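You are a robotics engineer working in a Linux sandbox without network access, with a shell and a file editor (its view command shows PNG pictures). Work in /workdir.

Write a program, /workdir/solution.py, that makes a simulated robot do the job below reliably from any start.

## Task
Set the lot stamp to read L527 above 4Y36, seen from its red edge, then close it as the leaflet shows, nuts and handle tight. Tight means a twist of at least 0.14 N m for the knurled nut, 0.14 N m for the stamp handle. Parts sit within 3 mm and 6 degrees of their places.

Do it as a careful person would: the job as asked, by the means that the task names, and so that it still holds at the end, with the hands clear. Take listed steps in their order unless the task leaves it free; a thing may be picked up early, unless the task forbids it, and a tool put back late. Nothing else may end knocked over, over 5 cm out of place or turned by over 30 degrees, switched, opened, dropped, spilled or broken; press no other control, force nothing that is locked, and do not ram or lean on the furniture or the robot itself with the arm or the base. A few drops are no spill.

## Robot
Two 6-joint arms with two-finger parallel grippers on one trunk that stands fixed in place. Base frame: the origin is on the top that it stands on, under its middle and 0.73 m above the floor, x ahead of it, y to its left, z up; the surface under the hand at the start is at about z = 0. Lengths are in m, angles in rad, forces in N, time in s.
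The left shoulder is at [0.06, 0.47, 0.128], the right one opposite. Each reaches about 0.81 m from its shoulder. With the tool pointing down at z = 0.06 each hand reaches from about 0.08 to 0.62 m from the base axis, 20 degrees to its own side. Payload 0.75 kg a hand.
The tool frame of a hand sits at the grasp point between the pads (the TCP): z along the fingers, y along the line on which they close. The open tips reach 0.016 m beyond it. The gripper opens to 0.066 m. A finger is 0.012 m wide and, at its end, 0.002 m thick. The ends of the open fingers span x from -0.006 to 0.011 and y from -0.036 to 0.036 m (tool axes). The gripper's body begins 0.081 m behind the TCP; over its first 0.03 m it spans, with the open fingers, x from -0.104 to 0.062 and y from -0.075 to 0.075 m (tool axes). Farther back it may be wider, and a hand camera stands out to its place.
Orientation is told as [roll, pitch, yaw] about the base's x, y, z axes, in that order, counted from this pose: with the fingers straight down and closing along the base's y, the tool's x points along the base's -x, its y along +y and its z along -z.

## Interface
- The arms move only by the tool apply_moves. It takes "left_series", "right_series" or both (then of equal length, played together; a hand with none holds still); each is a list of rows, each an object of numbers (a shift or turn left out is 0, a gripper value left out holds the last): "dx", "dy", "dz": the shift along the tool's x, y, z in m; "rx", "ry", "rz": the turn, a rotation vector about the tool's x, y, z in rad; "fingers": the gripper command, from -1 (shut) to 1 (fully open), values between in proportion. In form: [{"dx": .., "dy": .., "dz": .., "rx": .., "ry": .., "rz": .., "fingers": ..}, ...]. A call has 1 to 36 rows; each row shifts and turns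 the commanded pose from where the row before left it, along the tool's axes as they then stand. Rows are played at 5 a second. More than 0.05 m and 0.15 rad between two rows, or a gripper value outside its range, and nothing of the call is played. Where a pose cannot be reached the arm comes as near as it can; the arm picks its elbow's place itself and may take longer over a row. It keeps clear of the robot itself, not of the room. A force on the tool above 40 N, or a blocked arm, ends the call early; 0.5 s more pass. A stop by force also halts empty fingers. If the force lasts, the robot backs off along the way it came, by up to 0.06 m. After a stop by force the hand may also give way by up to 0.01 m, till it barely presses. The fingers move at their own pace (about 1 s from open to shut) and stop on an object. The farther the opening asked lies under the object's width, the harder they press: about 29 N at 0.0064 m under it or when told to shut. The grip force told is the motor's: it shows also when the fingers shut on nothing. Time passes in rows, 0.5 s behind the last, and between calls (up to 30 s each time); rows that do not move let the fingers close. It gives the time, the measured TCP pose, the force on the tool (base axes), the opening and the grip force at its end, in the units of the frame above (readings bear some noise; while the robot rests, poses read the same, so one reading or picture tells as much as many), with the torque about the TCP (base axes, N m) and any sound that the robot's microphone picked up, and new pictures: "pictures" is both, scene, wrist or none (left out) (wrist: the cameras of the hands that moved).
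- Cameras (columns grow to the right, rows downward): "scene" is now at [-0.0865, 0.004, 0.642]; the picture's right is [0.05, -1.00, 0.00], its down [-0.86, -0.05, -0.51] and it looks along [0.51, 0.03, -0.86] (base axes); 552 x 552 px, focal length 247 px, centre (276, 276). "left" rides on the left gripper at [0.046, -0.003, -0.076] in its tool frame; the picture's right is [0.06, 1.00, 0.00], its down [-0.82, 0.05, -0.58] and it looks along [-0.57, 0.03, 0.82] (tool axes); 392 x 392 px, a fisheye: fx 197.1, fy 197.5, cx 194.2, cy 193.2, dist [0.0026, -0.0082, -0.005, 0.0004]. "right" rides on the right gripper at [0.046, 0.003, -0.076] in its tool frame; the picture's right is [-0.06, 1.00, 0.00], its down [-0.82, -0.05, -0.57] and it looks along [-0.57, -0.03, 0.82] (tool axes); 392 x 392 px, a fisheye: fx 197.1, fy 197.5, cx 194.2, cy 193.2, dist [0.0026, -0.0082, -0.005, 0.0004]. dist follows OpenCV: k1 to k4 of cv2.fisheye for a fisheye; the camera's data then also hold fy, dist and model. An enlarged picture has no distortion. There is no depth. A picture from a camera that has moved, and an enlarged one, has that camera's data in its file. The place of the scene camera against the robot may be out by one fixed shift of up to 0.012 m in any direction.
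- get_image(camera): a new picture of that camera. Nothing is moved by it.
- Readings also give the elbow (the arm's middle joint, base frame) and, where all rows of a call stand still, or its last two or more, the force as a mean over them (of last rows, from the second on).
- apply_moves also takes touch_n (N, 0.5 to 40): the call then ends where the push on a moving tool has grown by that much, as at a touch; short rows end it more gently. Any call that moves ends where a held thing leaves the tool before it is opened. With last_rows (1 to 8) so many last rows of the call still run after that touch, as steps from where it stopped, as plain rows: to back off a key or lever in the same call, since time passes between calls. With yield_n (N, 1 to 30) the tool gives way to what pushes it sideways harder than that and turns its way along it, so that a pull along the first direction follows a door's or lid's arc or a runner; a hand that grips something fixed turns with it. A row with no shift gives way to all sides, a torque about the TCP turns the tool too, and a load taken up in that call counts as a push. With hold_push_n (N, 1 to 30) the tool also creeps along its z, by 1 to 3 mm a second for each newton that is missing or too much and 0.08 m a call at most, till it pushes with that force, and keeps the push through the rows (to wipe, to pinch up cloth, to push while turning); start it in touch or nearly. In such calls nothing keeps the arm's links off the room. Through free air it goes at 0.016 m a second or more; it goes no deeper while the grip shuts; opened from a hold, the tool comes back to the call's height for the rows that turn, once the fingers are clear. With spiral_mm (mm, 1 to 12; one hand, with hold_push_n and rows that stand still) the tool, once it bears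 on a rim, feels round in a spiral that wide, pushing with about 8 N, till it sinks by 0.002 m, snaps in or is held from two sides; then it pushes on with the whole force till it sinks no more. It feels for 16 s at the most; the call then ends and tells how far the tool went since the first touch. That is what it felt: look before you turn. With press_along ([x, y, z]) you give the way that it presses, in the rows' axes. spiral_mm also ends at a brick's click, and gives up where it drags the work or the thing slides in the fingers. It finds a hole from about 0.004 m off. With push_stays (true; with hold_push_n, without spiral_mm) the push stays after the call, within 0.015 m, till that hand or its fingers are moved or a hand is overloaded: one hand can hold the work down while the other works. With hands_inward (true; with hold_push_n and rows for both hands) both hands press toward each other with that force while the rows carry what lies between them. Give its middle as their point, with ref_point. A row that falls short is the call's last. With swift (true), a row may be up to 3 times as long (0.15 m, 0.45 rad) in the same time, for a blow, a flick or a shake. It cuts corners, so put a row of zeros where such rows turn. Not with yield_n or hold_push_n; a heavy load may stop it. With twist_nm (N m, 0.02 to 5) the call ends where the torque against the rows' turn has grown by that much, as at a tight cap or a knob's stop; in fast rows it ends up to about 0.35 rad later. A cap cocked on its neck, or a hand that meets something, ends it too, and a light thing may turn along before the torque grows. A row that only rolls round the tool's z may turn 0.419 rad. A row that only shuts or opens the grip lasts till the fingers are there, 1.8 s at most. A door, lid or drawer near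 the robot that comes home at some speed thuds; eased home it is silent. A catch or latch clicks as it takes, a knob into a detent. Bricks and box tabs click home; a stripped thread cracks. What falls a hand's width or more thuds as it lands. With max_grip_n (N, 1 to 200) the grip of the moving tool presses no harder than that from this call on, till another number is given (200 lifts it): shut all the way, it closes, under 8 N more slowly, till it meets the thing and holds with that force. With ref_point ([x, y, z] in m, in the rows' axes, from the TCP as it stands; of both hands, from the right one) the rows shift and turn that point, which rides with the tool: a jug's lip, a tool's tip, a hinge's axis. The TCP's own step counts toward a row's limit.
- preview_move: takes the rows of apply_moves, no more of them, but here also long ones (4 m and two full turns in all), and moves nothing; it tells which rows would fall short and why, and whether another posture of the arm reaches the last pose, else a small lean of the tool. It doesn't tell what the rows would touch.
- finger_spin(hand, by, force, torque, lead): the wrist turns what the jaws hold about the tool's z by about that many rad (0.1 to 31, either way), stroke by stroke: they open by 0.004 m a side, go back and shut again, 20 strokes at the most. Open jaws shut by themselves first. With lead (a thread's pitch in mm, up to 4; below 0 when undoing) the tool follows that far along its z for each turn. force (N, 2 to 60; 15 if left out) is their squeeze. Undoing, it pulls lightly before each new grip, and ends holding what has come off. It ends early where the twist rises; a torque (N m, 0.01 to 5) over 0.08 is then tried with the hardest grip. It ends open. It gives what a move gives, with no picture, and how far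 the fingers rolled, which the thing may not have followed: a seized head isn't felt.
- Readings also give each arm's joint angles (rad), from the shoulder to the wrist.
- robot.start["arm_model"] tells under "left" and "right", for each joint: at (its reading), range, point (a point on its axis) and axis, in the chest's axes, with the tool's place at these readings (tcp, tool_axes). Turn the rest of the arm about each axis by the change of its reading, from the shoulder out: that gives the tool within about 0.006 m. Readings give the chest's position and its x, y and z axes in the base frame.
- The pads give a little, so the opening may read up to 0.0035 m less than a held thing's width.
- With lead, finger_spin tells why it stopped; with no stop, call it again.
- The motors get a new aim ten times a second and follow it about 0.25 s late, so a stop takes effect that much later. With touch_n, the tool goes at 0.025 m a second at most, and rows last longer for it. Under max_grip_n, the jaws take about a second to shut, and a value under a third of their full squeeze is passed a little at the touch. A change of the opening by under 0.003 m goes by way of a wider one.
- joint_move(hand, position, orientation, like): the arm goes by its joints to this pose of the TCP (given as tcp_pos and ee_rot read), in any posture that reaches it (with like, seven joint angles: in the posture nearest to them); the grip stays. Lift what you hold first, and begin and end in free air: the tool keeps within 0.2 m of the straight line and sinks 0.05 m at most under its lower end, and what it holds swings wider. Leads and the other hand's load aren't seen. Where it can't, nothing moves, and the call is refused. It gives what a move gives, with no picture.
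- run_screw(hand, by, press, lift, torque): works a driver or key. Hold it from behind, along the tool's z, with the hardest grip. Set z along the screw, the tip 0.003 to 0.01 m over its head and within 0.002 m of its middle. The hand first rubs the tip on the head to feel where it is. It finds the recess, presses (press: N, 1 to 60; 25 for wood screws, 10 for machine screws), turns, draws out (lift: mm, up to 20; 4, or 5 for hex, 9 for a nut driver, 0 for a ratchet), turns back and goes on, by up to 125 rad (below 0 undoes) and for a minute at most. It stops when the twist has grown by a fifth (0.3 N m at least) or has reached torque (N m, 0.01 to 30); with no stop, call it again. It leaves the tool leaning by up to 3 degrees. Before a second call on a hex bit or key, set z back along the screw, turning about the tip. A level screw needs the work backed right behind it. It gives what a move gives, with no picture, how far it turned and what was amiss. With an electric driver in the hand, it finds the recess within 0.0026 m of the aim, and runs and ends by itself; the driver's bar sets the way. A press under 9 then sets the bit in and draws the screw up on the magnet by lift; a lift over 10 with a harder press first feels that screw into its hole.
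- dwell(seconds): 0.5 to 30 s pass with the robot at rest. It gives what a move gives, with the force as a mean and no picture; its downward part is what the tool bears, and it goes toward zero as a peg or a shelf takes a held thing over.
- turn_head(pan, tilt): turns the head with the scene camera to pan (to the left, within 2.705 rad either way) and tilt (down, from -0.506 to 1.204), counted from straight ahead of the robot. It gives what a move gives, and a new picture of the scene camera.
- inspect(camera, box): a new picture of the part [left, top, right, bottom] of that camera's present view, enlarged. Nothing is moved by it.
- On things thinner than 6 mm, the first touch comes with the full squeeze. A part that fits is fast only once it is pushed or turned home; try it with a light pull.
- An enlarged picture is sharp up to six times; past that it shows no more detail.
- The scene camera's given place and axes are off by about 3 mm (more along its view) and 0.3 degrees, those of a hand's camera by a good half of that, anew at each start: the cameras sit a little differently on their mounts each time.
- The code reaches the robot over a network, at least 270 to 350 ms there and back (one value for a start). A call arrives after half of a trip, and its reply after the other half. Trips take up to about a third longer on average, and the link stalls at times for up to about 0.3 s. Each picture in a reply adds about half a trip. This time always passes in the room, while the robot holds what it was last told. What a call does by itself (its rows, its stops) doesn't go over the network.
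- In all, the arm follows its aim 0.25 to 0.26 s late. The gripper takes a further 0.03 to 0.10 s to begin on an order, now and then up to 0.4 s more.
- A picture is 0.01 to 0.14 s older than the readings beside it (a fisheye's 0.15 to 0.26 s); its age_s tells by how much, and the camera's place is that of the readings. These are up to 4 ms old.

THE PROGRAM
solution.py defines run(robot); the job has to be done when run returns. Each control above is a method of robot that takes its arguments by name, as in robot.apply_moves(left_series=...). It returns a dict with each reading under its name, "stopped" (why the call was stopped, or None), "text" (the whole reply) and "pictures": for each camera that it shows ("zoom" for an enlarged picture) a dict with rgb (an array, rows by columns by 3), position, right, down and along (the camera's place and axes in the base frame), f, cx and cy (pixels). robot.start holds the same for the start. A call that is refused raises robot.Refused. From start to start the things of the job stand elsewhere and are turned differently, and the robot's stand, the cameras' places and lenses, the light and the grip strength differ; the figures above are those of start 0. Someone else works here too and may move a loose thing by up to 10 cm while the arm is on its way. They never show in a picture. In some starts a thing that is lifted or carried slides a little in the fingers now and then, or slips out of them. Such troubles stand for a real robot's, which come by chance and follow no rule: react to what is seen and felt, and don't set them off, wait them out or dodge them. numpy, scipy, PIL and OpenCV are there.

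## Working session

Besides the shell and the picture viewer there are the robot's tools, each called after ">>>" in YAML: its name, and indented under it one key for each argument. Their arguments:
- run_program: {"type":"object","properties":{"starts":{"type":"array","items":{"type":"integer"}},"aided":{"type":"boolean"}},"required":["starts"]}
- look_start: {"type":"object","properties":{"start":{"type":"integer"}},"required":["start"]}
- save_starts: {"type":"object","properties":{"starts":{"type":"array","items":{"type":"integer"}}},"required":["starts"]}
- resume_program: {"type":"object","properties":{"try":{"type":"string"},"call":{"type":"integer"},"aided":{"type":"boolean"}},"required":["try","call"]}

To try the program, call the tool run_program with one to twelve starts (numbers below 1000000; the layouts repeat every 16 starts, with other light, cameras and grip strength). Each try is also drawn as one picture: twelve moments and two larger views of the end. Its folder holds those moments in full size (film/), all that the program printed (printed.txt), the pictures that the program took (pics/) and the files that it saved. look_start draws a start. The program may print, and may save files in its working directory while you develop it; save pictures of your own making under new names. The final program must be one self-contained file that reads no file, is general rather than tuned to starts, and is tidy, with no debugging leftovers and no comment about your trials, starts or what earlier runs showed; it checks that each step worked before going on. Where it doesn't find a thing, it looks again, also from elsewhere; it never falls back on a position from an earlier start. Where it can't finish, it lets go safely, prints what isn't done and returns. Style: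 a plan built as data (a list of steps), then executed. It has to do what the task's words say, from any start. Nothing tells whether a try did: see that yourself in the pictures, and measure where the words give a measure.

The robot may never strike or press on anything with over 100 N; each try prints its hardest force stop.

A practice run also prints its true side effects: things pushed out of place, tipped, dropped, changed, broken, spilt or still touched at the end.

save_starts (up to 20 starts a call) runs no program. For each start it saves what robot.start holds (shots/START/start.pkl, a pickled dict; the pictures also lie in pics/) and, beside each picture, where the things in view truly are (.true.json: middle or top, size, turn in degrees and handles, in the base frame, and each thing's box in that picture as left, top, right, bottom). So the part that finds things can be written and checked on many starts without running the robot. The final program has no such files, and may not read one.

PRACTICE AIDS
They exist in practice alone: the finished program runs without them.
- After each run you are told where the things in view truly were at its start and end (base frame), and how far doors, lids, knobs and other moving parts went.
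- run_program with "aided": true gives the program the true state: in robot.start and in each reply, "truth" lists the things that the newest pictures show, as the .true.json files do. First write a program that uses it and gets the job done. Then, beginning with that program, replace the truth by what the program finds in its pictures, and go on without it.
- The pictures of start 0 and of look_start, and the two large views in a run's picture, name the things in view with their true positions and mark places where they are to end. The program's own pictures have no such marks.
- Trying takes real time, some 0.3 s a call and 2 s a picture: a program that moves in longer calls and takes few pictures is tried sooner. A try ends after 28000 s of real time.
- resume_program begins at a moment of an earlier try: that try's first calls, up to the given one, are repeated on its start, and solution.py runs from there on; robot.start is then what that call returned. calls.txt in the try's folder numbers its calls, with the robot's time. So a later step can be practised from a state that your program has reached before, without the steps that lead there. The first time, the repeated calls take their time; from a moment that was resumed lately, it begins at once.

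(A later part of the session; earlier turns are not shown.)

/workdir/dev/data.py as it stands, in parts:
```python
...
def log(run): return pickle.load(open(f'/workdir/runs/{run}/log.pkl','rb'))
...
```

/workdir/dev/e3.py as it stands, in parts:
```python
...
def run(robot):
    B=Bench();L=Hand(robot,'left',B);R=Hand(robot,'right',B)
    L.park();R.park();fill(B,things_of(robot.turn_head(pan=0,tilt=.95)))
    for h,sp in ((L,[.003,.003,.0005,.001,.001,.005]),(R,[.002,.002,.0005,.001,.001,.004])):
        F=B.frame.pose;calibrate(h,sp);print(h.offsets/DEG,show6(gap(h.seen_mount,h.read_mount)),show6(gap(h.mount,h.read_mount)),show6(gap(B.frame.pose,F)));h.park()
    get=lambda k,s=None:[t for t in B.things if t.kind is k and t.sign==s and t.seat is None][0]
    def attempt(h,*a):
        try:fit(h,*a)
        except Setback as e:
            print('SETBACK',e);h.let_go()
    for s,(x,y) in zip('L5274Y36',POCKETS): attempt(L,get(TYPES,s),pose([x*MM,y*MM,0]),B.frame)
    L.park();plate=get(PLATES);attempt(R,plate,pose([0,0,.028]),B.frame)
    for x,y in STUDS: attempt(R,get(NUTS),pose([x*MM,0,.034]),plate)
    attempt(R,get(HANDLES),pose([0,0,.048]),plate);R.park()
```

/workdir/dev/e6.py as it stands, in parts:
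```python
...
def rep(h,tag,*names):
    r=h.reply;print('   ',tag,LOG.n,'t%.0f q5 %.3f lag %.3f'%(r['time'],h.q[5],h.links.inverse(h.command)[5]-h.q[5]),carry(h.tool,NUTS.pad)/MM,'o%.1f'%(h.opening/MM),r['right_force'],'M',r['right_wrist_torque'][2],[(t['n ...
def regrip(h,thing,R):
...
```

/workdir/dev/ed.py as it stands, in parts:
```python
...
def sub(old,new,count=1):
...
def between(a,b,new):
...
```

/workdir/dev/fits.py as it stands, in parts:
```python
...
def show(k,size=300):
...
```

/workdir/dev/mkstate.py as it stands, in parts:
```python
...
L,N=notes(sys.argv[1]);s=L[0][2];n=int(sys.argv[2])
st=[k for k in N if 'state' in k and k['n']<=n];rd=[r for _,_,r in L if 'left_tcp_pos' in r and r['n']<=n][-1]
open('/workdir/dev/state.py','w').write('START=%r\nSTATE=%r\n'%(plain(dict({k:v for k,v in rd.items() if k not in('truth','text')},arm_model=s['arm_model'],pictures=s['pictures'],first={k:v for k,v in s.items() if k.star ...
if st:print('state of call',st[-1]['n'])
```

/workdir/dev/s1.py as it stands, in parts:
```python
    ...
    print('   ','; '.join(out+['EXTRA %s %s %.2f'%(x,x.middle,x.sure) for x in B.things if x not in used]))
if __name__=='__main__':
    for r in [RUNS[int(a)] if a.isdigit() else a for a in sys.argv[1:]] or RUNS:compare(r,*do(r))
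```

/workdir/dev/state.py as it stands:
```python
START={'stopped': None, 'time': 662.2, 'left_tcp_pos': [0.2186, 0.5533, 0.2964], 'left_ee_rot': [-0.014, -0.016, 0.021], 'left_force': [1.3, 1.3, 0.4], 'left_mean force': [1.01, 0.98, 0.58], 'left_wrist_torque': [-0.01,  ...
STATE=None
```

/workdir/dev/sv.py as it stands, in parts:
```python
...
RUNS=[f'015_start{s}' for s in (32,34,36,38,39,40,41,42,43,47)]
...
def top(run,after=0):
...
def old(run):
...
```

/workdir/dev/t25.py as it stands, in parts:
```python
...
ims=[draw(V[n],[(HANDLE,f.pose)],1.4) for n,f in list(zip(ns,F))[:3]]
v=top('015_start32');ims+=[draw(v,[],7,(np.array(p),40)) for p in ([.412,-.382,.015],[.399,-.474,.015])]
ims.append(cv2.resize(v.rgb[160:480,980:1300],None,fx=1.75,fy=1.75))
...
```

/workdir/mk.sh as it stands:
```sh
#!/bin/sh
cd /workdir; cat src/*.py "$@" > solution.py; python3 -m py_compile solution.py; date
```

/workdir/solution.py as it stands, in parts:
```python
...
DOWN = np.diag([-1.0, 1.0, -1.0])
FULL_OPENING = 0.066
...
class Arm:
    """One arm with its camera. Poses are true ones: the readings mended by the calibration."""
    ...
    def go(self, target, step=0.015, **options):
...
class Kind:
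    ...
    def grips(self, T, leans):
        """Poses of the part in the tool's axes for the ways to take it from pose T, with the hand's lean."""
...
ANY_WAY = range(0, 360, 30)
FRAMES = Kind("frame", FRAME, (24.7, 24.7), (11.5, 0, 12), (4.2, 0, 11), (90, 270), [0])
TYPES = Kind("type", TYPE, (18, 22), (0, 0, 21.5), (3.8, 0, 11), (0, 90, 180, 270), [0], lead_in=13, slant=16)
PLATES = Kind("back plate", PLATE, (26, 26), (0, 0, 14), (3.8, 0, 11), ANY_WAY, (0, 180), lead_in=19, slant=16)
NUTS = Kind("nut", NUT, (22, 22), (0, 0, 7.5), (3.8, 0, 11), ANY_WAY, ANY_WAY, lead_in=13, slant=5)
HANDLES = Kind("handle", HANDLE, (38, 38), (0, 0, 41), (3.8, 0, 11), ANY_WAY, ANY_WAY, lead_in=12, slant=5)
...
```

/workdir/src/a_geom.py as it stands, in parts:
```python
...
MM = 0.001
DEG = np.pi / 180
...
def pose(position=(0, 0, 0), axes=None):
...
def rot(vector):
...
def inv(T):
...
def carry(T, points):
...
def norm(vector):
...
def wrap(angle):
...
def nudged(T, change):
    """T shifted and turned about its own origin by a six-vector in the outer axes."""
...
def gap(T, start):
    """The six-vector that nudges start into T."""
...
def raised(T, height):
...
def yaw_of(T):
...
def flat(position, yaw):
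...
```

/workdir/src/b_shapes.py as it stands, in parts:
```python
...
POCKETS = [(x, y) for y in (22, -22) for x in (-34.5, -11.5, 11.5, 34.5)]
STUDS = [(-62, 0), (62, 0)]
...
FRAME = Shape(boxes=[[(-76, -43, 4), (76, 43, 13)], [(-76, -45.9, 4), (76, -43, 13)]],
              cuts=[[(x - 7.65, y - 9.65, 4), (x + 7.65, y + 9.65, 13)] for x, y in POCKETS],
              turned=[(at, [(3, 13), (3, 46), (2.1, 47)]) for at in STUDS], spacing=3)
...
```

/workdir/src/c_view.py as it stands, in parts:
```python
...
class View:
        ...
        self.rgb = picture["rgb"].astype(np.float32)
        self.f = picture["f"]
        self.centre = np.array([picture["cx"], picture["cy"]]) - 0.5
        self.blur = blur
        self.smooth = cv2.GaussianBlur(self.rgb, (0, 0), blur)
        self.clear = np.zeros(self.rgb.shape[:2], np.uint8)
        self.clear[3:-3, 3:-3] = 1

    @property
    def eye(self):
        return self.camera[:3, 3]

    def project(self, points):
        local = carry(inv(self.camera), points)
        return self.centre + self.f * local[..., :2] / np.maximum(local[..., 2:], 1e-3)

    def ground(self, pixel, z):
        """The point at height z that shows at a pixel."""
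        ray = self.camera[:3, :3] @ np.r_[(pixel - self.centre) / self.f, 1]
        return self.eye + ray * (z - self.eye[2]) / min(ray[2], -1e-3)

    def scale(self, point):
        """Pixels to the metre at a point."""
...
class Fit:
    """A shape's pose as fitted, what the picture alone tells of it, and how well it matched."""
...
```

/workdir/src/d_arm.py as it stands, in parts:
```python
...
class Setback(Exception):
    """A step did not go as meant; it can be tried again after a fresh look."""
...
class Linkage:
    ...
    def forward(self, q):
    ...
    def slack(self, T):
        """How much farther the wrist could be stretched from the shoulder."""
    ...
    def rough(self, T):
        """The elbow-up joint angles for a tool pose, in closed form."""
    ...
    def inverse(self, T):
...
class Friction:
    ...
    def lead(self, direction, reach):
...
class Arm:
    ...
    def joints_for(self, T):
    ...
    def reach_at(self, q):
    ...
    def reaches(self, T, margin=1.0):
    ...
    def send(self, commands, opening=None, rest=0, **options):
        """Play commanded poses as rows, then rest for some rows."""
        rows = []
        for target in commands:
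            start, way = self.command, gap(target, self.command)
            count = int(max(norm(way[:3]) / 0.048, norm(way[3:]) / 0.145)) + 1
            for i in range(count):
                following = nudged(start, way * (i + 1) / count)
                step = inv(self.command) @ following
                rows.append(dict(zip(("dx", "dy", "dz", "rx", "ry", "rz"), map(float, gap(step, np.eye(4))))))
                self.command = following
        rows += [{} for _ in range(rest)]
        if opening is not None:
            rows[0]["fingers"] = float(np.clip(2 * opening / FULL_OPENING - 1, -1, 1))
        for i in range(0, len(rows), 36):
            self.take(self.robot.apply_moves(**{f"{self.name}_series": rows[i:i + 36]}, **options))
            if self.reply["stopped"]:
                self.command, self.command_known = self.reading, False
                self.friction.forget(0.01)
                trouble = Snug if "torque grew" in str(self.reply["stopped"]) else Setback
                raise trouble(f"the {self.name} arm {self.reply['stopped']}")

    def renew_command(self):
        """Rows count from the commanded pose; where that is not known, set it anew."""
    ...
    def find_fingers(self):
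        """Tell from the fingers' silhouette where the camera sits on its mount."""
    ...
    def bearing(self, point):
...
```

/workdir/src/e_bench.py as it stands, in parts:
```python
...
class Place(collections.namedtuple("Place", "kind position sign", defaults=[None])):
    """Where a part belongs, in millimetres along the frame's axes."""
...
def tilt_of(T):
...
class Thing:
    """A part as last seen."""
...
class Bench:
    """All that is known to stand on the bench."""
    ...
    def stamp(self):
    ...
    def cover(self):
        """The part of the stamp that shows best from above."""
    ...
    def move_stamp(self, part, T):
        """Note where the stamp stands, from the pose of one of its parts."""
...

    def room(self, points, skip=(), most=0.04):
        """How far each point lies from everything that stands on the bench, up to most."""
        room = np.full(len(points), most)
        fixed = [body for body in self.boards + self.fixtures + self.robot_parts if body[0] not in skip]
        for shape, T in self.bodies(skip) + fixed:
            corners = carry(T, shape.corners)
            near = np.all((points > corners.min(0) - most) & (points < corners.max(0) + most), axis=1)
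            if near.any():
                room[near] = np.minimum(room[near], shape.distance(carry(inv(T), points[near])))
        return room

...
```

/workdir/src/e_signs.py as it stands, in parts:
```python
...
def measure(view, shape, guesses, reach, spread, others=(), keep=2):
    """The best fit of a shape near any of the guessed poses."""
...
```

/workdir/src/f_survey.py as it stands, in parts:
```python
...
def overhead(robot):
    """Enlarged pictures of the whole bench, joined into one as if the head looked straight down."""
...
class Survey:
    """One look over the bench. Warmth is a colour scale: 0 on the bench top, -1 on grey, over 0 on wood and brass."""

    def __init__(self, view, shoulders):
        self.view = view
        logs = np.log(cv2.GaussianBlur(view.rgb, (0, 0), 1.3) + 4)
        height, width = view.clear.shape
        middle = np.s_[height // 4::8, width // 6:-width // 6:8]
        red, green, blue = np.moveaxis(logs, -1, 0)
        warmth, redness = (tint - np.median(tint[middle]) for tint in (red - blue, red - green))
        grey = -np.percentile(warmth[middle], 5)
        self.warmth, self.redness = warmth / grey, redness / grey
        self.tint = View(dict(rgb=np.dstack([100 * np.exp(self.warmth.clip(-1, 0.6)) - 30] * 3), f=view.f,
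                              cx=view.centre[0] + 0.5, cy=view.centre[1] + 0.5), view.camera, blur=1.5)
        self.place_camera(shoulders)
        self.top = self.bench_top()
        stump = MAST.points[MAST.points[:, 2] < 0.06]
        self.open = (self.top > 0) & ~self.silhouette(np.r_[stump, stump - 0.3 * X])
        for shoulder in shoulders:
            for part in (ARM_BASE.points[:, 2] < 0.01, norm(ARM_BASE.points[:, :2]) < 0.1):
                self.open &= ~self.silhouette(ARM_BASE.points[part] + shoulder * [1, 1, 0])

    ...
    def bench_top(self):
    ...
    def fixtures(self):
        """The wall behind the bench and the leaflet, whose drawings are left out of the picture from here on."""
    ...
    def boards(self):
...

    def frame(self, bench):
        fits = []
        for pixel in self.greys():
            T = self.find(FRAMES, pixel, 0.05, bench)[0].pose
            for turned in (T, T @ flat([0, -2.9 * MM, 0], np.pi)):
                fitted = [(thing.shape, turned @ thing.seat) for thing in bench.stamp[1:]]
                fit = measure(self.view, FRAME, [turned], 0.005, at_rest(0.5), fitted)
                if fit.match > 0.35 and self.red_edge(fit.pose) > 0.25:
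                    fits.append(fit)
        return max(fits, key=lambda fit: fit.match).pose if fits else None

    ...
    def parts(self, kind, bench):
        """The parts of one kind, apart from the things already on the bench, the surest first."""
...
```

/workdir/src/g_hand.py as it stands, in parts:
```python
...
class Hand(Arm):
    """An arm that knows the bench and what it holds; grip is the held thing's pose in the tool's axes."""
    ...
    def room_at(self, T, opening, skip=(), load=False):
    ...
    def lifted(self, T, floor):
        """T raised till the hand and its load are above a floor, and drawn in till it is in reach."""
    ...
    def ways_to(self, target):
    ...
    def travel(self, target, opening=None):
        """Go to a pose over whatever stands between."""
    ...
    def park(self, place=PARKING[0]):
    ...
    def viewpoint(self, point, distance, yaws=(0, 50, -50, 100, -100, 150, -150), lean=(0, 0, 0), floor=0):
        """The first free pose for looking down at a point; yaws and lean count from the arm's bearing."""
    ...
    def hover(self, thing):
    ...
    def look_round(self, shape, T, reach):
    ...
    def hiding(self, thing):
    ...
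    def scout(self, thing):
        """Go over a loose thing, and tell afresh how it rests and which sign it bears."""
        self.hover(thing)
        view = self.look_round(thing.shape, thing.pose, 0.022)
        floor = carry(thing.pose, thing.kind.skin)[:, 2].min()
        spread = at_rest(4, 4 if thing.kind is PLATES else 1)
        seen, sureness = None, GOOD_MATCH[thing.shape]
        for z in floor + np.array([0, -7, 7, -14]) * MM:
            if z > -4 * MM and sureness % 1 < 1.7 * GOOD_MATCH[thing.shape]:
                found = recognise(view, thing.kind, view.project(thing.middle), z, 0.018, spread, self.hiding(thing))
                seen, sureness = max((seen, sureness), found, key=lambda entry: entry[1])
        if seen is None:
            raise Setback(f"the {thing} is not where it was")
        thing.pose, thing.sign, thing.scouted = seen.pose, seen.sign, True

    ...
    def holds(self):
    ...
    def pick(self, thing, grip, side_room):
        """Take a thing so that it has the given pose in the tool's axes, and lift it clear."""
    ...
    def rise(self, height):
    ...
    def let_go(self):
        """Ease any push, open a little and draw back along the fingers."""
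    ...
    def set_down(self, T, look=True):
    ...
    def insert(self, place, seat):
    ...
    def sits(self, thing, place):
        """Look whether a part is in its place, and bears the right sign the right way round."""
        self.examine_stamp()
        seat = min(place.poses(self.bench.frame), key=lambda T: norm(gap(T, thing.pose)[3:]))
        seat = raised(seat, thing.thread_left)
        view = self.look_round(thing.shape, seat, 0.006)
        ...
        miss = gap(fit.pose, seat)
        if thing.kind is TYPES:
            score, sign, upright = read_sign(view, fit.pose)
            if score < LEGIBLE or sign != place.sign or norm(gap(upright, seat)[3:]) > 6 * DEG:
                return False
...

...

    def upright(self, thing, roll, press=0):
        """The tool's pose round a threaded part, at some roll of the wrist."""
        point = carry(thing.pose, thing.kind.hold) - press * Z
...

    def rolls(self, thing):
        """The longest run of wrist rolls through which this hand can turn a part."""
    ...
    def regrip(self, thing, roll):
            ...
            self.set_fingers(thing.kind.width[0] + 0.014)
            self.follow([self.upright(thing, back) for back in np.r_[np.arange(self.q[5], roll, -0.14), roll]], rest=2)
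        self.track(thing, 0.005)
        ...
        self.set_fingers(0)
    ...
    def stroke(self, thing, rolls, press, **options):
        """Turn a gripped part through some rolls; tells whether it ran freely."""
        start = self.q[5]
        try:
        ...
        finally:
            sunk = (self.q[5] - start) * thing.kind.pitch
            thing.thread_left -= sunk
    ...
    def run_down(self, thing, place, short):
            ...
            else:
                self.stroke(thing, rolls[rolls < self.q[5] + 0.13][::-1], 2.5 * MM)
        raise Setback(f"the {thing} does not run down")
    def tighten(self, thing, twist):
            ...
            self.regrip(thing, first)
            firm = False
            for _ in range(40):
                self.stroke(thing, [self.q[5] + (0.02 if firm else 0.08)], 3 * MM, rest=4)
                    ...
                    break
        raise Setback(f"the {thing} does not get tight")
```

```bash
cd /workdir/dev; cat > /tmp/e.py <<'E'
import sys;sys.path.insert(0,'/workdir/dev')
from ed import *
sub('''    def upright(self, thing, roll, press=0):
''','''    @property
    def roll(self):
        """How far the hand is turned clockwise from the arm's bearing."""
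        return wrap(self.bearing(carry(self.tool, PAD)) - yaw_of(self.tool[:3, :3] @ DOWN))

    def upright(self, thing, roll, press=0):
''')
sub("np.arange(self.q[5], roll, -0.14)","np.arange(self.roll, roll, -0.14)")
sub("start = self.q[5]","start = self.roll")
sub("(self.q[5] - start)","(self.roll - start)")
sub("rolls < self.q[5] + 0.13","rolls < self.roll + 0.13")
between("            firm = False\n","        raise Setback(f\"the {thing} does not get tight",'''            felt = [twist]
            while self.roll < rolls[-1] and len(felt) < 50:
                self.stroke(thing, [self.roll + np.interp(felt[-1], [0.03, twist], [0.2, 0.05])], 3 * MM, rest=4)
                felt.append(self.twist - max(0.03, np.median(self.idle_twists)))
                if min(felt[-2:]) > twist:
                    return self.let_go()
''')
sub('''    def __init__(self, view, shoulders):
        self.view = view
''','''    def __init__(self, view, shoulders, shift):
        self.view = view
''')
sub('''        self.top = self.bench_top()
''','''        self.view.camera = self.tint.camera = pose(shift) @ view.camera
        self.top = self.bench_top()
''')
sub("fitted = [(thing.shape, turned @ thing.seat) for thing in bench.stamp[1:]]","fitted = [(thing.shape, turned @ thing.seat) for thing in stamp[1:]]")
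sub("    def frame(self, bench):\n","    def frame(self, bench, stamp):\n")
sub("return max(fits, key=lambda fit: fit.match).pose if fits else None","return [Thing(FRAMES, fit.pose) for fit in sorted(fits, key=lambda fit: -fit.match)]")
E
python3 /tmp/e.py; cat > ../src/h_route.py <<'E'


# ---------------------------------------------------------------- choosing hands and grips

Leg = collections.namedtuple("Leg", "cost hand grip side_room target fitting", defaults=[None] * 5)
MOST_LEAN = 56 * DEG
SIDE_ROOMS = [(8, 6, 0, 0), (6, 3, 0, 0.4), (4, 1, 0, 1.5), (3, 0, -1.5, 4)]  # opening, spare, least room; cost


class Router:
    """Finds how to take a thing to its place, if need be by way of a free spot on the bench."""

    def __init__(self, hands, thing, whim=0.0, seed=0):
        self.hands, self.thing, self.kind, self.bench = hands, thing, thing.kind, hands[0].bench
        self.whims = whim * np.random.default_rng(seed).random(len(self.kind.grips))
        self.known = {}

    def strain(self, hand, T, grip):
        """How awkward it is for a hand to hold the thing at a pose, and how far the fingers can open there."""
        tool, span = T @ inv(grip), self.kind.span(grip)
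        key = hand.name, span, (tool.round(4) + 0).tobytes()
        if key not in self.known:
            self.known[key] = np.inf, 0
            backed = [hand.lifted(tool @ pose(-back * Z), 0) for back in (0.02, 0.05)]
            if hand.reaches(tool) and all(hand.reaches(near, 0.4) for near in backed + [raised(tool, 0.025)]):
                for side, spare, least, cost in SIDE_ROOMS:
                    if all(hand.room_at(near, span + 2 * (side + spare) * MM, [self.thing]) > least * MM
                           for near in [tool] + backed) and hand.room_at(tool, span, [self.thing]) > least * MM:
                        stretch = max(0, 1 - hand.links.slack(tool) / 0.04)
                        self.known[key] = cost + stretch + 0.15 * abs(hand.links.rough(tool)[5]), side * MM
                        break
        return self.known[key]

    def leg(self, start, ends, fitting=False):
        """The best single move from one pose to any of some others."""
        kind, best = self.kind, Leg(np.inf)
        for end in ends:
            ups = np.stack([kind.grips[:, :3, :3] @ T[2, :3] for T in (start, end)])
            leans = np.arccos(-ups[..., 2].clip(-1, 1))
            usable = np.all((leans < MOST_LEAN) & (np.abs(ups[..., 1]) < 0.5), axis=0)
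            costs = np.sum((leans / 0.45) ** 2, axis=0) + self.whims
            if fitting:
                usable &= (leans[1] < kind.slant) & (kind.span(kind.grips) == kind.width.max())
                costs += 4 * leans[1] + 25 * np.abs(kind.grips[:, 0, 0]) * (kind.shape.high[0] - kind.shape.high[1])
            for i in sorted(np.flatnonzero(usable), key=costs.__getitem__):
                for hand in self.hands:
                    cost = costs[i]
                    for T in (end, start) if fitting else (start, end):
                        cost += self.strain(hand, T, kind.grips[i])[0] if cost < best.cost else 0
                    if cost < best.cost:
                        best = Leg(cost, hand, kind.grips[i], self.strain(hand, start, kind.grips[i])[1], end, fitting)
        return best

    def spots(self):
        """Free points of the bench top, the roomiest and handiest first."""
        points = np.array([(x, y, 0.004) for x in np.arange(0.1, 0.5, 0.015) for y in np.arange(-0.36, 0.37, 0.015)])
        room = self.bench.room(points, [self.thing], most=0.05 + self.kind.shape.high[0])
        worth = np.where(room > 0.022 + self.kind.shape.high[1], room - 0.1 * norm(points - 0.26 * X), -np.inf)
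        for _ in range(12):
            best = points[worth.argmax()]
            if worth.max() > -np.inf:
                yield best * [1, 1, 0]
            worth[norm(points - best) < 0.055] = -np.inf

    def lays(self, spot, rests):
        """The poses in which the thing can be left at a spot."""
        for rest, yaw in itertools.product(rests, ANY_WAY):
            T = flat(spot, yaw * DEG) @ pose(-carry(rest, self.kind.shape.middle) * [1, 1, 0]) @ rest
            if self.bench.room(carry(T, self.kind.skin), [self.thing]).min() > 0.012:
                yield T

    def first_leg(self, goals):
        """The first move on the best way to any of the goals; with none, the best move to a free spot."""
        best = self.leg(self.thing.pose, goals, fitting=True)
        rests = [rest for rest, _ in self.kind.rests]
        for ways, least in (rests[:1], 3), (rests[1:3], 60):
            for rank, spot in enumerate(self.spots() if best.cost > least else ()):
                for T in self.lays(spot, ways):
                    leg = self.leg(self.thing.pose, [T])
                    cost = least + 0.15 * rank + leg.cost
                    if cost < best.cost:
                        cost += min(self.leg(T, goals, fitting=True).cost, 25 + 20 * abs(spot[1]))
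                        best = leg._replace(cost=cost) if cost < best.cost else best
                if rank > 2 and best.cost < least + 22:
                    break
        if best.hand is None:
            raise Setback(f"no hand can take the {self.thing}")
        return best

    def unloading(self, hand):
        """Where a hand can put down the thing that it holds."""
        rests = [rest for rest, _ in self.kind.rests]
        for spot in self.spots():
            choices = [(self.strain(hand, T, hand.grip)[0] + tilt_of(T), T) for T in self.lays(spot, rests)
                       if tilt_of(T @ inv(hand.grip)) > np.pi - MOST_LEAN]
            cost, T = min(choices, key=lambda choice: choice[0], default=(np.inf, None))
            if cost < np.inf:
                return T
        raise Setback(f"there is no room to put down the {self.thing}")
E
rm ../src/h_job.py; cat > ../src/i_job.py <<'E'


# ---------------------------------------------------------------- the job

VIEWPOINTS = [(0.24, 0, 0, 0), (0.19, 70, 0, 0), (0.22, 140, 20, 40), (0.23, 30, 25, -70),  # distance, yaw,
              (0.26, 0, 30, 0), (0.23, -30, 25, 70), (0.22, -140, 20, -40), (0.19, -70, 0, 0)]  # lean, its side


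class Job:
    """The steps of the plan. Each raises Setback unless it has seen or felt that it worked."""

    def __init__(self, robot):
        self.robot, self.bench = robot, Bench()
        self.hands = [Hand(robot, name, self.bench) for name in ("left", "right")]
        self.out = None                            # the hand that is over the bench
        self.head_error = np.zeros(3)              # where the hands find things, less where the head sees them
        self.fitted = {}
        self.attempt = 0

    def bring_out(self, hand):
        if self.out not in (None, hand):
            self.out.park()
        self.out = hand
        return hand

    def hands_near(self, thing):
        return sorted(self.hands, key=lambda hand: abs(norm(thing.middle - hand.links.shoulder) - 0.2))

    def hand_over(self, thing):
        """A hand that can look at a thing, if possible the one that is out."""
        handy = self.out and norm(thing.middle - self.out.links.shoulder) < 0.55
        return self.out if handy else self.bring_out(self.hands_near(thing)[0])

    def free_hand(self):
        """Put down whatever is in the fingers, or let go of it where it is."""
        hand = self.out
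        if hand is None:
            return
        hand.send([], rest=5)
        if hand.holds():
            hand.rise(0.03)
            hand.set_down(Router([hand], hand.held).unloading(hand), look=False)
        else:
            hand.let_go()

    def recover(self):
        self.free_hand()
        self.look_over()

    # -- getting ready

    def raise_hands(self):
        for hand in self.hands:
            hand.renew_command()
            hand.go(hand.lifted(hand.tool, 0.28))

    def look_over(self):
        """Find everything on the bench anew, with both arms out of the way."""
        for hand in self.hands:
            hand.park(PARKING[self.attempt // 2 % 2])
        self.out, bench, stamp = None, self.bench, self.bench.stamp
        survey = Survey(overhead(self.robot), [hand.links.shoulder for hand in self.hands], self.head_error)
        cover, bench.things = bench.cover, []
        bench.fixtures, bench.boards = survey.fixtures(), survey.boards()
        seen = survey.parts(PLATES, bench) if cover is not bench.frame else survey.frame(bench, stamp)
        bench.things = stamp or seen[:1]
        if not bench.things:
            raise Setback("the frame is not to be seen")
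        if not stamp:
            bench.frame, bench.frame.seat = seen[0], np.eye(4)
        elif seen:
            poses = [seen[0].pose @ flat([0, 0, 0], turn) for turn in cover.kind.turns]
            T = min(poses, key=lambda T: norm(gap(T, cover.pose)[3:]))
            middle = survey.view.ground(survey.view.project(T[:3, 3]), cover.seat[2, 3])
            bench.move_stamp(cover, flat(middle, yaw_of(T)))
        for kind in (PLATES, HANDLES, NUTS, TYPES):
            bench.things += survey.parts(kind, bench) if kind is not bench.cover.kind else []

    def calibrate(self, rank):
        """Look at the frame from several sides to learn how far an arm's readings are out."""
        frame = self.bench.frame
        hand = self.bring_out(self.hands_near(frame)[rank])
        prior, sightings, fingers_seen = frame.pose, [], False
        hand.offsets, hand.mount = np.zeros(6), hand.seen_mount
        for distance, yaw, lean, side in VIEWPOINTS:
            T = hand.viewpoint(frame.middle, distance, [yaw], lean * DEG * rot(side * DEG * Z) @ -Y, floor=0.085)
            if T is None:
                continue
            hand.travel(T, opening=FULL_OPENING)
            fingers_seen = fingers_seen or hand.find_fingers()
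            reach, turn = (0.045, 9) if len(sightings) < 2 else (0.012, 3)
            view = hand.look_round(FRAME, frame.pose, reach / 2)
            guesses = [frame.pose @ flat([0, 0, 0], a * DEG) for a in sorted(range(-turn, turn + 1, 3), key=abs)]
            fit = measure(view, FRAME, guesses, reach, [0.02] * 3 + [0.1] * 3, hand.hiding(frame))
            if fit.match > 0.5 and fit.count > 150:
                sightings.append((hand.q, view.camera, fit))
                frame.pose, misfit = hand.calibrate(sightings, prior, np.array([3 - rank, 3 - rank, 0.5, 1, 1, 5]) * MM)
                if misfit > 2.5:
                    raise Setback("the frame has moved")
        if len(sightings) < 4:
            raise Setback(f"the {hand.name} hand's camera did not find the frame")
        if rank == 0:
            self.head_error = gap(frame.pose, prior)[:3] * [1, 1, 0]
            self.bench.shift(self.head_error)

    # -- fitting the parts

    def choose(self, place):
        """The loose part for a place; failing that, one whose sign does not show."""
        spot = place.poses(self.bench.frame)[0][:3, 3]
        things = [thing for thing in self.bench.loose if thing.kind is place.kind and thing.sign in (place.sign, None)]
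        things = [thing for thing in things
                  if thing.sign == place.sign or not thing.scouted or tilt_of(thing.pose) > 30 * DEG]
        if not things:
            raise Setback(f"the {Thing(place.kind, np.eye(4), place.sign)} is not to be seen")
        return min(things, key=lambda thing: (thing.sign != place.sign, norm(thing.middle - spot)))

    def in_the_way(self, place, thing):
        points = carry(place.poses(self.bench.frame)[0], place.kind.shape.corners.mean(0) + np.r_[
            [share * (place.kind.skin - place.kind.shape.middle) for share in (0.3, 0.7, 1)]].reshape(-1, 3))
        return next((other for other in self.bench.loose if other is not thing
                     and other.shape.distance(carry(inv(other.pose), points)).min() < 3 * MM), None)

    def fit(self, place):
        """Take the right part to its place, turning it or passing it on by way of the bench where need be."""
        for _ in range(12):
            if place in self.fitted:
                return self.fitted[place]
            wanted = self.choose(place)
            thing = self.in_the_way(place, wanted) or wanted
            goals = place.poses(self.bench.frame) if thing is wanted else []
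            if not thing.scouted:
                hand = self.hand_over(thing)
                hand.scout(thing)
            else:
                leg = Router(self.hands, thing, whim=min(0.5 * self.attempt, 2), seed=self.attempt).first_leg(goals)
                hand = self.bring_out(leg.hand)
                hand.pick(thing, leg.grip, leg.side_room)
                if leg.fitting:
                    hand.insert(place, leg.target)
                else:
                    hand.set_down(leg.target)
            if goals and norm(gap(thing.pose, goals[0])[:3]) < 0.012:
                if hand.sits(thing, place):
                    seat = min(place.poses(self.bench.frame), key=lambda T: norm(gap(T, thing.pose)[3:]))
                    thing.pose = raised(seat, thing.thread_left)
                    thing.seat, self.fitted[place] = inv(self.bench.frame.pose) @ thing.pose, thing
                else:
                    hand.scout(thing)
        raise Setback(f"the {wanted} does not get to its place")

    def check(self, places):
        for place in places:
            self.fit(place)
        hand = self.hand_over(self.bench.frame)
        hand.hover(self.bench.frame)
        for place in places:
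            thing = self.fitted[place]
            if not hand.sits(thing, place):
                self.fitted.pop(place).seat = None
                raise Setback(f"the {thing} does not sit right")

    def turner(self, thing):
        hand = max(self.hands, key=lambda hand: len(hand.rolls(thing)) * (1.3 if hand is self.out else 1))
        if len(hand.rolls(thing)) < 6:
            raise Setback(f"no hand can turn the {thing}")
        return self.bring_out(hand)

    def run_down(self, place, short):
        thing = self.fit(place)
        if thing.thread_left > short + 0.02 * MM:
            self.turner(thing).run_down(thing, place, short)

    def tighten(self, place):
        thing = self.fitted[place]
        self.turner(thing).tighten(thing, TIGHT)


TIGHT = 0.14 * 1.5
TILL_SNUG = -2 * MM
LETTERING = [Place(TYPES, (x, y, 0), sign) for (x, y), sign in zip(POCKETS, "L527" "4Y36")]
BACK = Place(PLATES, (0, 0, 28))
FIRST_NUT, SECOND_NUT = (Place(NUTS, (x, y, 34)) for x, y in STUDS)
GRIP = Place(HANDLES, (0, 0, 48))

PLAN = [
    ("raise the hands", Job.raise_hands),
    ("look over the bench", Job.look_over),
    ("calibrate the nearer arm", Job.calibrate, 0),
    ("calibrate the other arm", Job.calibrate, 1),
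    *[(f"set the {place.sign}", Job.fit, place) for place in LETTERING],
    ("proofread the types", Job.check, LETTERING),
    ("put on the back plate", Job.fit, BACK),
    # One nut alone would lever the plate up, so the first stops just short of it.
    ("run down the first nut", Job.run_down, FIRST_NUT, 0.15 * MM),
    ("run down the second nut", Job.run_down, SECOND_NUT, TILL_SNUG),
    ("tighten the first nut", Job.tighten, FIRST_NUT),
    ("tighten the second nut", Job.tighten, SECOND_NUT),
    ("run down the handle", Job.run_down, GRIP, TILL_SNUG),
    ("tighten the handle", Job.tighten, GRIP),
]
ATTEMPTS = 8


def carry_out(job, title, action, *arguments):
    for job.attempt in range(ATTEMPTS):
        try:
            if job.attempt:
                job.recover()
            action(job, *arguments)
            return True
        except (Setback, job.robot.Refused) as trouble:
            print(f"Could not {title}: {trouble}.")
    return False


def run(robot):
    job = Job(robot)
    undone = list(itertools.dropwhile(lambda step: carry_out(job, *step), PLAN))
    for tidy in [job.free_hand] * bool(undone) + [hand.park for hand in job.hands]:
        try:
            tidy()
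        except (Setback, robot.Refused) as trouble:
            print(f"While clearing the hands: {trouble}.")
    print("Not done: " + "; ".join(step[0] for step in undone) if undone else "The stamp is set and closed.")
E
cd ..; ./mk.sh
```

```text
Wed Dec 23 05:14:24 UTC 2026
```

```bash
cd /workdir/dev; python3 - <<'E'
from ed import *
sub('''    def room(self, points, skip=(), most=0.04):''','''    def shift(self, by):
        """Move all that only the head has seen."""
        self.boards, self.fixtures = ([(shape, pose(by) @ T) for shape, T in bodies]
                                      for bodies in (self.boards, self.fixtures))
        for thing in self.loose:
            thing.pose = pose(by) @ thing.pose

    def room(self, points, skip=(), most=0.04):''')
E
cat > kin.py <<'E'
import sys,time
import lib,sv
from sv import *
SRC={**{int(r.split('start')[1])%16:r for r in RUNS},**{s:f'005_start{s}' for s in (1,3,5,13)}}
try: SRC.update(json.load(open('/workdir/dev/more.json')))
except Exception: pass
class Kin:
    class Refused(Exception):pass
    def __init__(s):
        s.start=log('015_start32')[0][2];s.r=dict(s.start,stopped=None);s.t=0;s.n=0;s.p=0
        s.A={n:Arm(s,n) for n in('left','right')}
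    def put(s,n):
        A=s.A[n];T=A.links.forward(A.q);s.r=dict(s.r);s.r[n+'_tcp_pos']=T[:3,3];s.r[n+'_ee_rot']=Rotation.from_matrix(T[:3,:3]@DOWN).as_euler('xyz');s.r[n+'_gripper_width']=A.opening;return s.r
    def joint_move(s,hand,position,orientation):
        A=s.A[hand];A.command=A.links.forward(A.q);return s.put(hand)
    def apply_moves(s,left_series=None,right_series=None,twist_nm=None):
        n='left' if left_series else 'right';A=s.A[n];s.n+=1;s.t+=.9;s.r['stopped']=None;f=sys._getframe(1);thing=None
        while f:
            if f.f_code.co_name in('pick','regrip','stroke'):thing=f.f_locals['thing'];span=f.f_locals.get('span',thing.kind.width[0]);break
            f=f.f_back
        q0=A.q
        for row in left_series or right_series:
            v=np.array([row.get(a,0) for a in ("dx", "dy", "dz", "rx", "ry", "rz")]);s.t+=.2
            if v.any():
                A.command=A.command@nudged(np.eye(4),v);q=A.links.inverse(A.command);r=A.reach_at(q)
                if norm(gap(A.links.forward(q),A.command))>1e-3 or (q<A.links.limits[:,0]).any() or (q>A.links.limits[:,1]).any():print('      LIMIT',q)
                A.q=np.clip(A.q,q-A.friction.lead(np.ones(6),r),q-A.friction.lead(-np.ones(6),r))
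            if 'fingers' in row:A.opening=(row['fingers']+1)*.033 if row['fingers']>-1 else span-.0014
            if twist_nm and thing.thread_left-abs(A.q[5]-q0[5])*thing.kind.pitch<0:s.r['stopped']='torque grew';A.command=A.links.forward(A.q);break
        s.r[n+'_wrist_torque']=[0,0,.3 if thing and f.f_code.co_name=='stroke' and thing.thread_left<-.00005 else 0]
        return s.put(n)
def test(k,verbose):
    r=SRC.get(k) or SRC[str(k)]
    if r.startswith('005'):old(r)
    R=Kin();G=vars(lib);real={n:G[n] for n in('measure','refine','recognise','read_sign')};out=[]
    G['overhead']=lambda robot:top(r)
    class V:
        def __init__(s,h):s.camera=h.tool@h.mount;R.p+=1
        def project(s,p):return p
    Hand.look=lambda h,p:V(h);Hand.find_fingers=lambda h:True
    J=Job(R)
    def rec(view,kind,p,*a):
        t=min(J.bench.things,key=lambda t:norm(t.middle-p));sg=t.sign
        if kind is TYPES and sg is None and tilt_of(t.pose)<.3:sg=[c for c in 'L5274Y36' if c not in [x.sign for x in J.bench.things]][-1]
        return Thing(kind,t.pose,sg),.9
    fl=Router.first_leg
    def first_leg(s,goals):
        t=time.time();g=fl(s,goals);ln=lambda T:round(180-tilt_of(T@inv(g.grip))/DEG)
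        out.append('%s:%s%s%s%s%s'%(s.thing.sign or s.kind.name[:3],g.hand.name[0].upper(),'' if g.fitting else '>(%.2f %.2f)'%tuple(g.target[:2,3]),'/%d,%d'%(ln(s.thing.pose),ln(g.target)) if ln(s.thing.pose)+ln(g.target)>8 else '',' s%d'%(g.side_room/MM) if g.side_room<.007 else '',' %.0fs'%(time.time()-t) if time.time()-t>2 else ''));return g
    Router.first_leg=first_leg
    def cal(h,sightings,prior,spread):h.ns=len(sightings);return prior,0
    Hand.calibrate=cal
    t0=time.time()
    try:
        for i,(title,action,*a) in enumerate(PLAN):
            action(J,*a)
            if verbose:print(title,round(R.t),R.n,R.p,round(time.time()-t0))
            if i==1:
                G['measure']=lambda v,s,g,*a,**k:Fit(g[0],None,.8,300);G['refine']=lambda v,s,T,*a,**k:Fit(T,None,.8,300);G['recognise']=rec
                G['read_sign']=lambda v,T:(.9,min(J.bench.things,key=lambda t:norm(t.pose[:3,3]-T[:3,3])).sign,T)
            if action is Job.run_down:out.append('%s%.1f'%(J.out.name[0],np.ptp(J.out.rolls(J.fitted[a[0]]))))
        for h in J.hands:h.park();h.park(PARKING[1]);h.park()
    except Setback as e:out.append('FAIL %s: %s'%(title,e))
    print(k,'views',[getattr(h,'ns',0) for h in J.hands],'t%d calls %d pics %d cpu %d'%(R.t,R.n,R.p,time.time()-t0),' | '.join(out),flush=True)
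    G.update(real);Router.first_leg=fl
    return J
if __name__=='__main__':
    for a in sys.argv[1:]:test(int(a),len(sys.argv)==2)
E
python3 kin.py 8
```

```text
raise the hands 5 2 0 0
look over the bench 19 4 0 13
calibrate the nearer arm 68 13 8 14
calibrate the other arm 131 23 15 15
set the L 165 39 23 15
set the 5 206 55 31 16
set the 2 254 73 39 16
set the 7 300 91 47 17
set the 4 337 107 55 17
set the Y 381 125 63 18
set the 3 422 142 71 18
set the 6 457 158 79 18
proofread the types 460 159 95 19
put on the back plate 511 177 103 19
run down the first nut 733 245 123 22
run down the second nut 957 317 141 24
tighten the first nut 991 333 143 25
tighten the second nut 1016 344 145 25
run down the handle 1173 395 159 27
tighten the handle 1196 405 161 27
8 views [7, 8] t1229 calls 410 pics 161 cpu 27 L:L | 5:L | 2:R | 7:L | 4:L | Y:L | 3:L | 6:L | bac:R | nut:R | r4.0 | nut:R | r5.2 | han:R | r5.2
```

```bash
cd /workdir/dev; export OMP_NUM_THREADS=1; (python3 kin.py 0 1 2 3 4 5 6 > /tmp/k1.txt 2>&1 &  python3 kin.py 7 9 10 11 13 15 > /tmp/k2.txt 2>&1; wait); cat /tmp/k1.txt /tmp/k2.txt | uniq | cut -c1-420 | awk '/LIMIT/{n++; if(n>6) next} {print}'
```

```text
0 views [8, 8] t1228 calls 411 pics 160 cpu 23 L:L | 5:L | 2:L/15,15 | 7:R | 4:L | Y:L/15,15 | 3:R/15,15 | 6:L/15,15 | bac:R | nut:R | r5.2 | nut:R | r5.2 | han:R | r5.2
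1 views [7, 8] t1247 calls 423 pics 166 cpu 39 L:L | 5:L | 2:L | 7:L | 4:L | Y:L | typ:L>(0.28 0.05)/45,45 | 3:L | 6:L | bac:R | nut:R | r3.5 | nut:R | r5.2 | han:R | r5.2
2 views [8, 8] t1310 calls 439 pics 166 cpu 23 L:L | 5:L | 2:L/15,15 | 7:L/15,15 | 4:L | Y:L>(0.27 0.00)/30,30 | Y:R | 3:L | 6:L/15,15 | bac:R | nut:R>(0.26 0.00) | nut:L | l5.2 | nut:R | r5.2 | han:R | r5.2
3 views [8, 8] t1057 calls 407 pics 163 cpu 46 L:L | 5:L | 2:L | 7:L | 4:L | Y:L | 3:L | typ:L>(0.30 0.00)/45,45 | 6:L | bac:R>(0.15 0.12)/15,15 | bac:L | nut:L | l5.2 | nut:R>(0.26 0.00) 2s | nut:L>(0.26 0.00) 2s | nut:L>(0.26 0.00) 2s | nut:L>(0.26 0.00) | nut:L>(0.26 0.00) | nut:L>(0.26 0.00) | nut:L>(0.26 0.00) | nut:L>(0.26 0.00) 2s | nut:L>(0.26 0.00) | nut:L>(0.26 0.00) | nut:L>(0.26 0.00) 2s | FAIL run down t
4 views [8, 7] t1225 calls 411 pics 162 cpu 23 L:L | 5:L | 2:L | 7:L | 4:L | Y:L | 3:L | 6:L | bac:R | nut:L | l3.4 | nut:R | r5.2 | han:R | r5.2
5 views [7, 8] t541 calls 190 pics 112 cpu 21 L:L | 5:L | 2:L | 7:L | 4:L/15,15 | Y:L | 3:L | 6:L | bac:R | nut:R | FAIL run down the first nut: the right hand found no free way
6 views [8, 8] t1339 calls 450 pics 169 cpu 25 L:L/15,15 | 5:L/15,15 | 2:L>(0.25 0.00) | 2:R | 7:R/15,15 | 4:L | Y:L>(0.25 0.00) | Y:R | 3:L/15,15 | 6:L>(0.25 0.00) | 6:R | bac:R | nut:R | r5.2 | nut:R | r5.2 | han:R | r5.2
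7 views [7, 8] t1254 calls 423 pics 164 cpu 27 L:L | 5:L | 2:L | 7:L>(0.34 0.02)/15,15 | 7:L | 4:L | Y:L | 3:L | 6:L | bac:R | nut:R | r3.8 | nut:L | l5.2 | han:R | r5.2
9 views [8, 7] t379 calls 147 pics 63 cpu 28 L:L | 5:L | 2:L | typ:L>(0.26 0.01) 2s | typ:L>(0.26 0.01) 2s | typ:L>(0.26 0.01) | typ:L>(0.26 0.01) | typ:L>(0.26 0.01) | typ:L>(0.26 0.01) | FAIL set the 7: the type does not get to its place
10 views [8, 7] t1316 calls 442 pics 169 cpu 24 L:L | 5:L | 2:L | typ:L>(0.35 0.03)/45,45 | 7:L | 4:L | Y:R | 3:L | 6:L | bac:R | nut:L>(0.32 -0.01)/15,15 | nut:L | l3.6 | nut:R | r5.2 | han:R | r5.2
11 views [8, 7] t1434 calls 491 pics 178 cpu 23 L:L>(0.27 0.00) | L:L | 5:L | 2:L | 7:L | 4:L | Y:L>(0.27 0.00)/45,45 | Y:L | typ:L>(0.27 0.00)/45,45 | 3:L | 6:L | bac:L | nut:R>(0.26 0.00) | nut:L | l5.2 | nut:R>(0.26 0.00) | nut:L | l5.2 | han:R>(0.27 0.00) | han:L | l5.2
13 views [8, 7] t370 calls 125 pics 53 cpu 20 L:L | 5:L | typ:L>(0.27 0.02)/45,45 | typ:L>(0.35 -0.01) | typ:L>(0.35 -0.01) | typ:L>(0.35 -0.01) | typ:L>(0.35 -0.01) | FAIL set the 2: the type does not get to its place
15 views [6, 8] t469 calls 159 pics 71 cpu 19 L:L>(0.25 0.00) | L:R | 5:R | 2:L>(0.25 0.00) | 2:R | 7:L>(0.25 0.00) | 7:R | 4:R | Y:L | FAIL set the 3: the left hand found no free way
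```

```bash
cd /workdir/dev; cat > t27.py <<'E'
from kin import *
tv=Hand.travel
def travel(h,target,opening=None):
    try:tv(h,target,opening)
    except Setback:
        w=max(h.opening,opening or 0);print(sys._getframe(1).f_code.co_name,h.tool[:3,3],h.q,target[:3,3],h.joints_for(target),[h.room_at(T,w,load=True) for T in (h.tool,target)],h.links.slack(target))
        for P in h.ways_to(target):
            b=[(i,len(P),T[:3,3],h.reaches(T,.1),round(h.links.slack(T),4),h.links.rough(T),round(h.room_at(T,w,load=True),4)) for i,T in enumerate(P) if i>1 and (not h.reaches(T,.1) or h.room_at(T,w,load=True)<.008)];print('  ',len(b),*b[0])
        raise
Hand.travel=travel
for k in (5,15):test(k,0)
J=test(3,0);print([(str(t),t.pose[:3,3]) for t in J.bench.things],J.bench.frame.pose[:3,3]*1e3,yaw_of(J.bench.frame.pose)/DEG)
for h in J.hands:G=SECOND_NUT.poses(J.bench.frame)[0];print(G[:3,3],norm((G[:3,3]-h.links.shoulder)[:2]),[round(h.links.slack(G@inv(g))/MM) for g in NUTS.grips[::24]])
E
python3 t27.py | cut -c1-400
```

```text
reach_round [ 0.1  -0.03  0.09] [ 1.47  0.34  1.57 -0.    1.23 -0.65] [ 0.11 -0.03  0.1 ] [1.46 0.33 1.55 0.   1.26 0.64] [np.float64(0.0026897853273181683), np.float64(0.004905468239433209)] 0.13433242272214463
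   14 2 16 [ 0.1  -0.03  0.09] True 0.1371 [ 1.47  0.34  1.57 -0.    1.23 -0.61] 0.0063
   6 2 16 [ 0.1  -0.06  0.09] True 0.1613 [ 1.47  0.26  1.69 -0.    1.19 -0.61] -0.0063
   4 2 16 [ 0.1  -0.09  0.09] True 0.1912 [ 1.47  0.16  1.83 -0.    1.15 -0.61] -0.0111
   16 2 18 [ 0.1  -0.03  0.13] True 0.124 [ 1.47  0.31  1.5  -0.    1.34 -0.65] 0.0027
   8 2 18 [ 0.1  -0.03  0.13] True 0.124 [ 1.47  0.31  1.5  -0.    1.34 -0.65] 0.0027
   6 2 18 [ 0.1  -0.03  0.13] True 0.124 [ 1.47  0.31  1.5  -0.    1.34 -0.65] 0.0027
   25 2 27 [ 0.1  -0.03  0.13] True 0.124 [ 1.47  0.31  1.5  -0.    1.34 -0.65] 0.0027
   17 2 27 [ 0.1  -0.03  0.13] True 0.124 [ 1.47  0.31  1.5  -0.    1.34 -0.65] 0.0027
   15 2 27 [ 0.1  -0.03  0.13] True 0.124 [ 1.47  0.31  1.5  -0.    1.34 -0.65] 0.0027
5 views [7, 8] t541 calls 190 pics 112 cpu 19 L:L | 5:L | 2:L | 7:L | 4:L/15,15 | Y:L | 3:L | 6:L | bac:R | nut:R | FAIL run down the first nut: the right hand found no free way
hover [ 0.17 -0.09  0.07] [ 1.37  0.89  0.69 -0.    1.56 -1.66] [0.08 0.12 0.1 ] [1.53 0.04 1.95 0.   1.15 0.84] [np.float64(0.022897360180930415), np.float64(0.026431043841240863)] 0.21829420295775326
   9 13 28 [0.12 0.02 0.09] True 0.1196 [ 1.45  0.4   1.47  0.    1.27 -0.41] 0.0064
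   7 5 28 [ 0.14 -0.01  0.08] True 0.0982 [ 1.4   0.5   1.35 -0.    1.29 -1.29] 0.0021
   5 3 28 [ 0.15 -0.    0.08] True 0.1035 [ 1.38  0.48  1.38 -0.    1.28 -1.51] 0.0018
   9 15 30 [0.12 0.02 0.11] True 0.1131 [ 1.45  0.38  1.44  0.    1.33 -0.41] 0.0062
   8 6 30 [ 0.15 -0.02  0.11] True 0.0732 [ 1.39  0.53  1.19 -0.    1.42 -1.4 ] 0.007
   5 5 30 [0.15 0.   0.11] True 0.0948 [ 1.38  0.44  1.33 -0.    1.37 -1.51] 0.0013
   9 19 39 [0.11 0.03 0.18] True 0.0959 [ 1.45  0.29  1.34  0.    1.52 -0.41] 0.0044
   9 9 39 [ 0.15 -0.01  0.18] True 0.0521 [ 1.38  0.48  1.03 -0.    1.63 -1.51] 0.0042
   5 8 39 [ 0.16 -0.01  0.18] True 0.0502 [ 1.38  0.49  1.02 -0.    1.63 -1.62] 0.008
15 views [6, 8] t469 calls 159 pics 71 cpu 15 L:L>(0.25 0.00) | L:R | 5:R | 2:L>(0.25 0.00) | 2:R | 7:L>(0.25 0.00) | 7:R | 4:R | Y:L | FAIL set the 3: the left hand found no free way
3 views [8, 8] t1057 calls 407 pics 163 cpu 41 L:L | 5:L | 2:L | 7:L | 4:L | Y:L | 3:L | typ:L>(0.30 0.00)/45,45 | 6:L | bac:R>(0.15 0.12)/15,15 | bac:L | nut:L | l5.2 | nut:R>(0.26 0.00) | nut:L>(0.26 0.00) | nut:L>(0.26 0.00) | nut:L>(0.26 0.00) 2s | nut:L>(0.26 0.00) 2s | nut:L>(0.26 0.00) | nut:L>(0.26 0.00) | nut:L>(0.26 0.00) | nut:L>(0.26 0.00) | nut:L>(0.26 0.00) | nut:L>(0.26 0.00) | FAIL
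[('frame', array([0.43, 0.1 , 0.  ])), ('back plate', array([0.43, 0.1 , 0.03])), ('handle', array([ 0.47, -0.4 , -0.  ])), ('nut', array([0.26, 0.  , 0.  ])), ('nut', array([0.4 , 0.15, 0.03])), ('type Y', array([0.4, 0.1, 0. ])), ('type 2', array([0.45, 0.1 , 0.  ])), ('type 3', array([0.42, 0.08, 0.  ])), ('type 8', array([0.38, 0.34, 0.01])), ('type 4', array([0.39, 0.12, 0.  ])), ('type L', a
[0.46 0.04 0.03] 0.584758687839219 [9, 7, 5, 4, 4, 5, 7, 9, 11, 12, 12, 11]
[0.46 0.04 0.03] 0.6499085101452516 [-52, -52, -53, -54, -56, -58, -59, -60, -59, -57, -55, -54]
```

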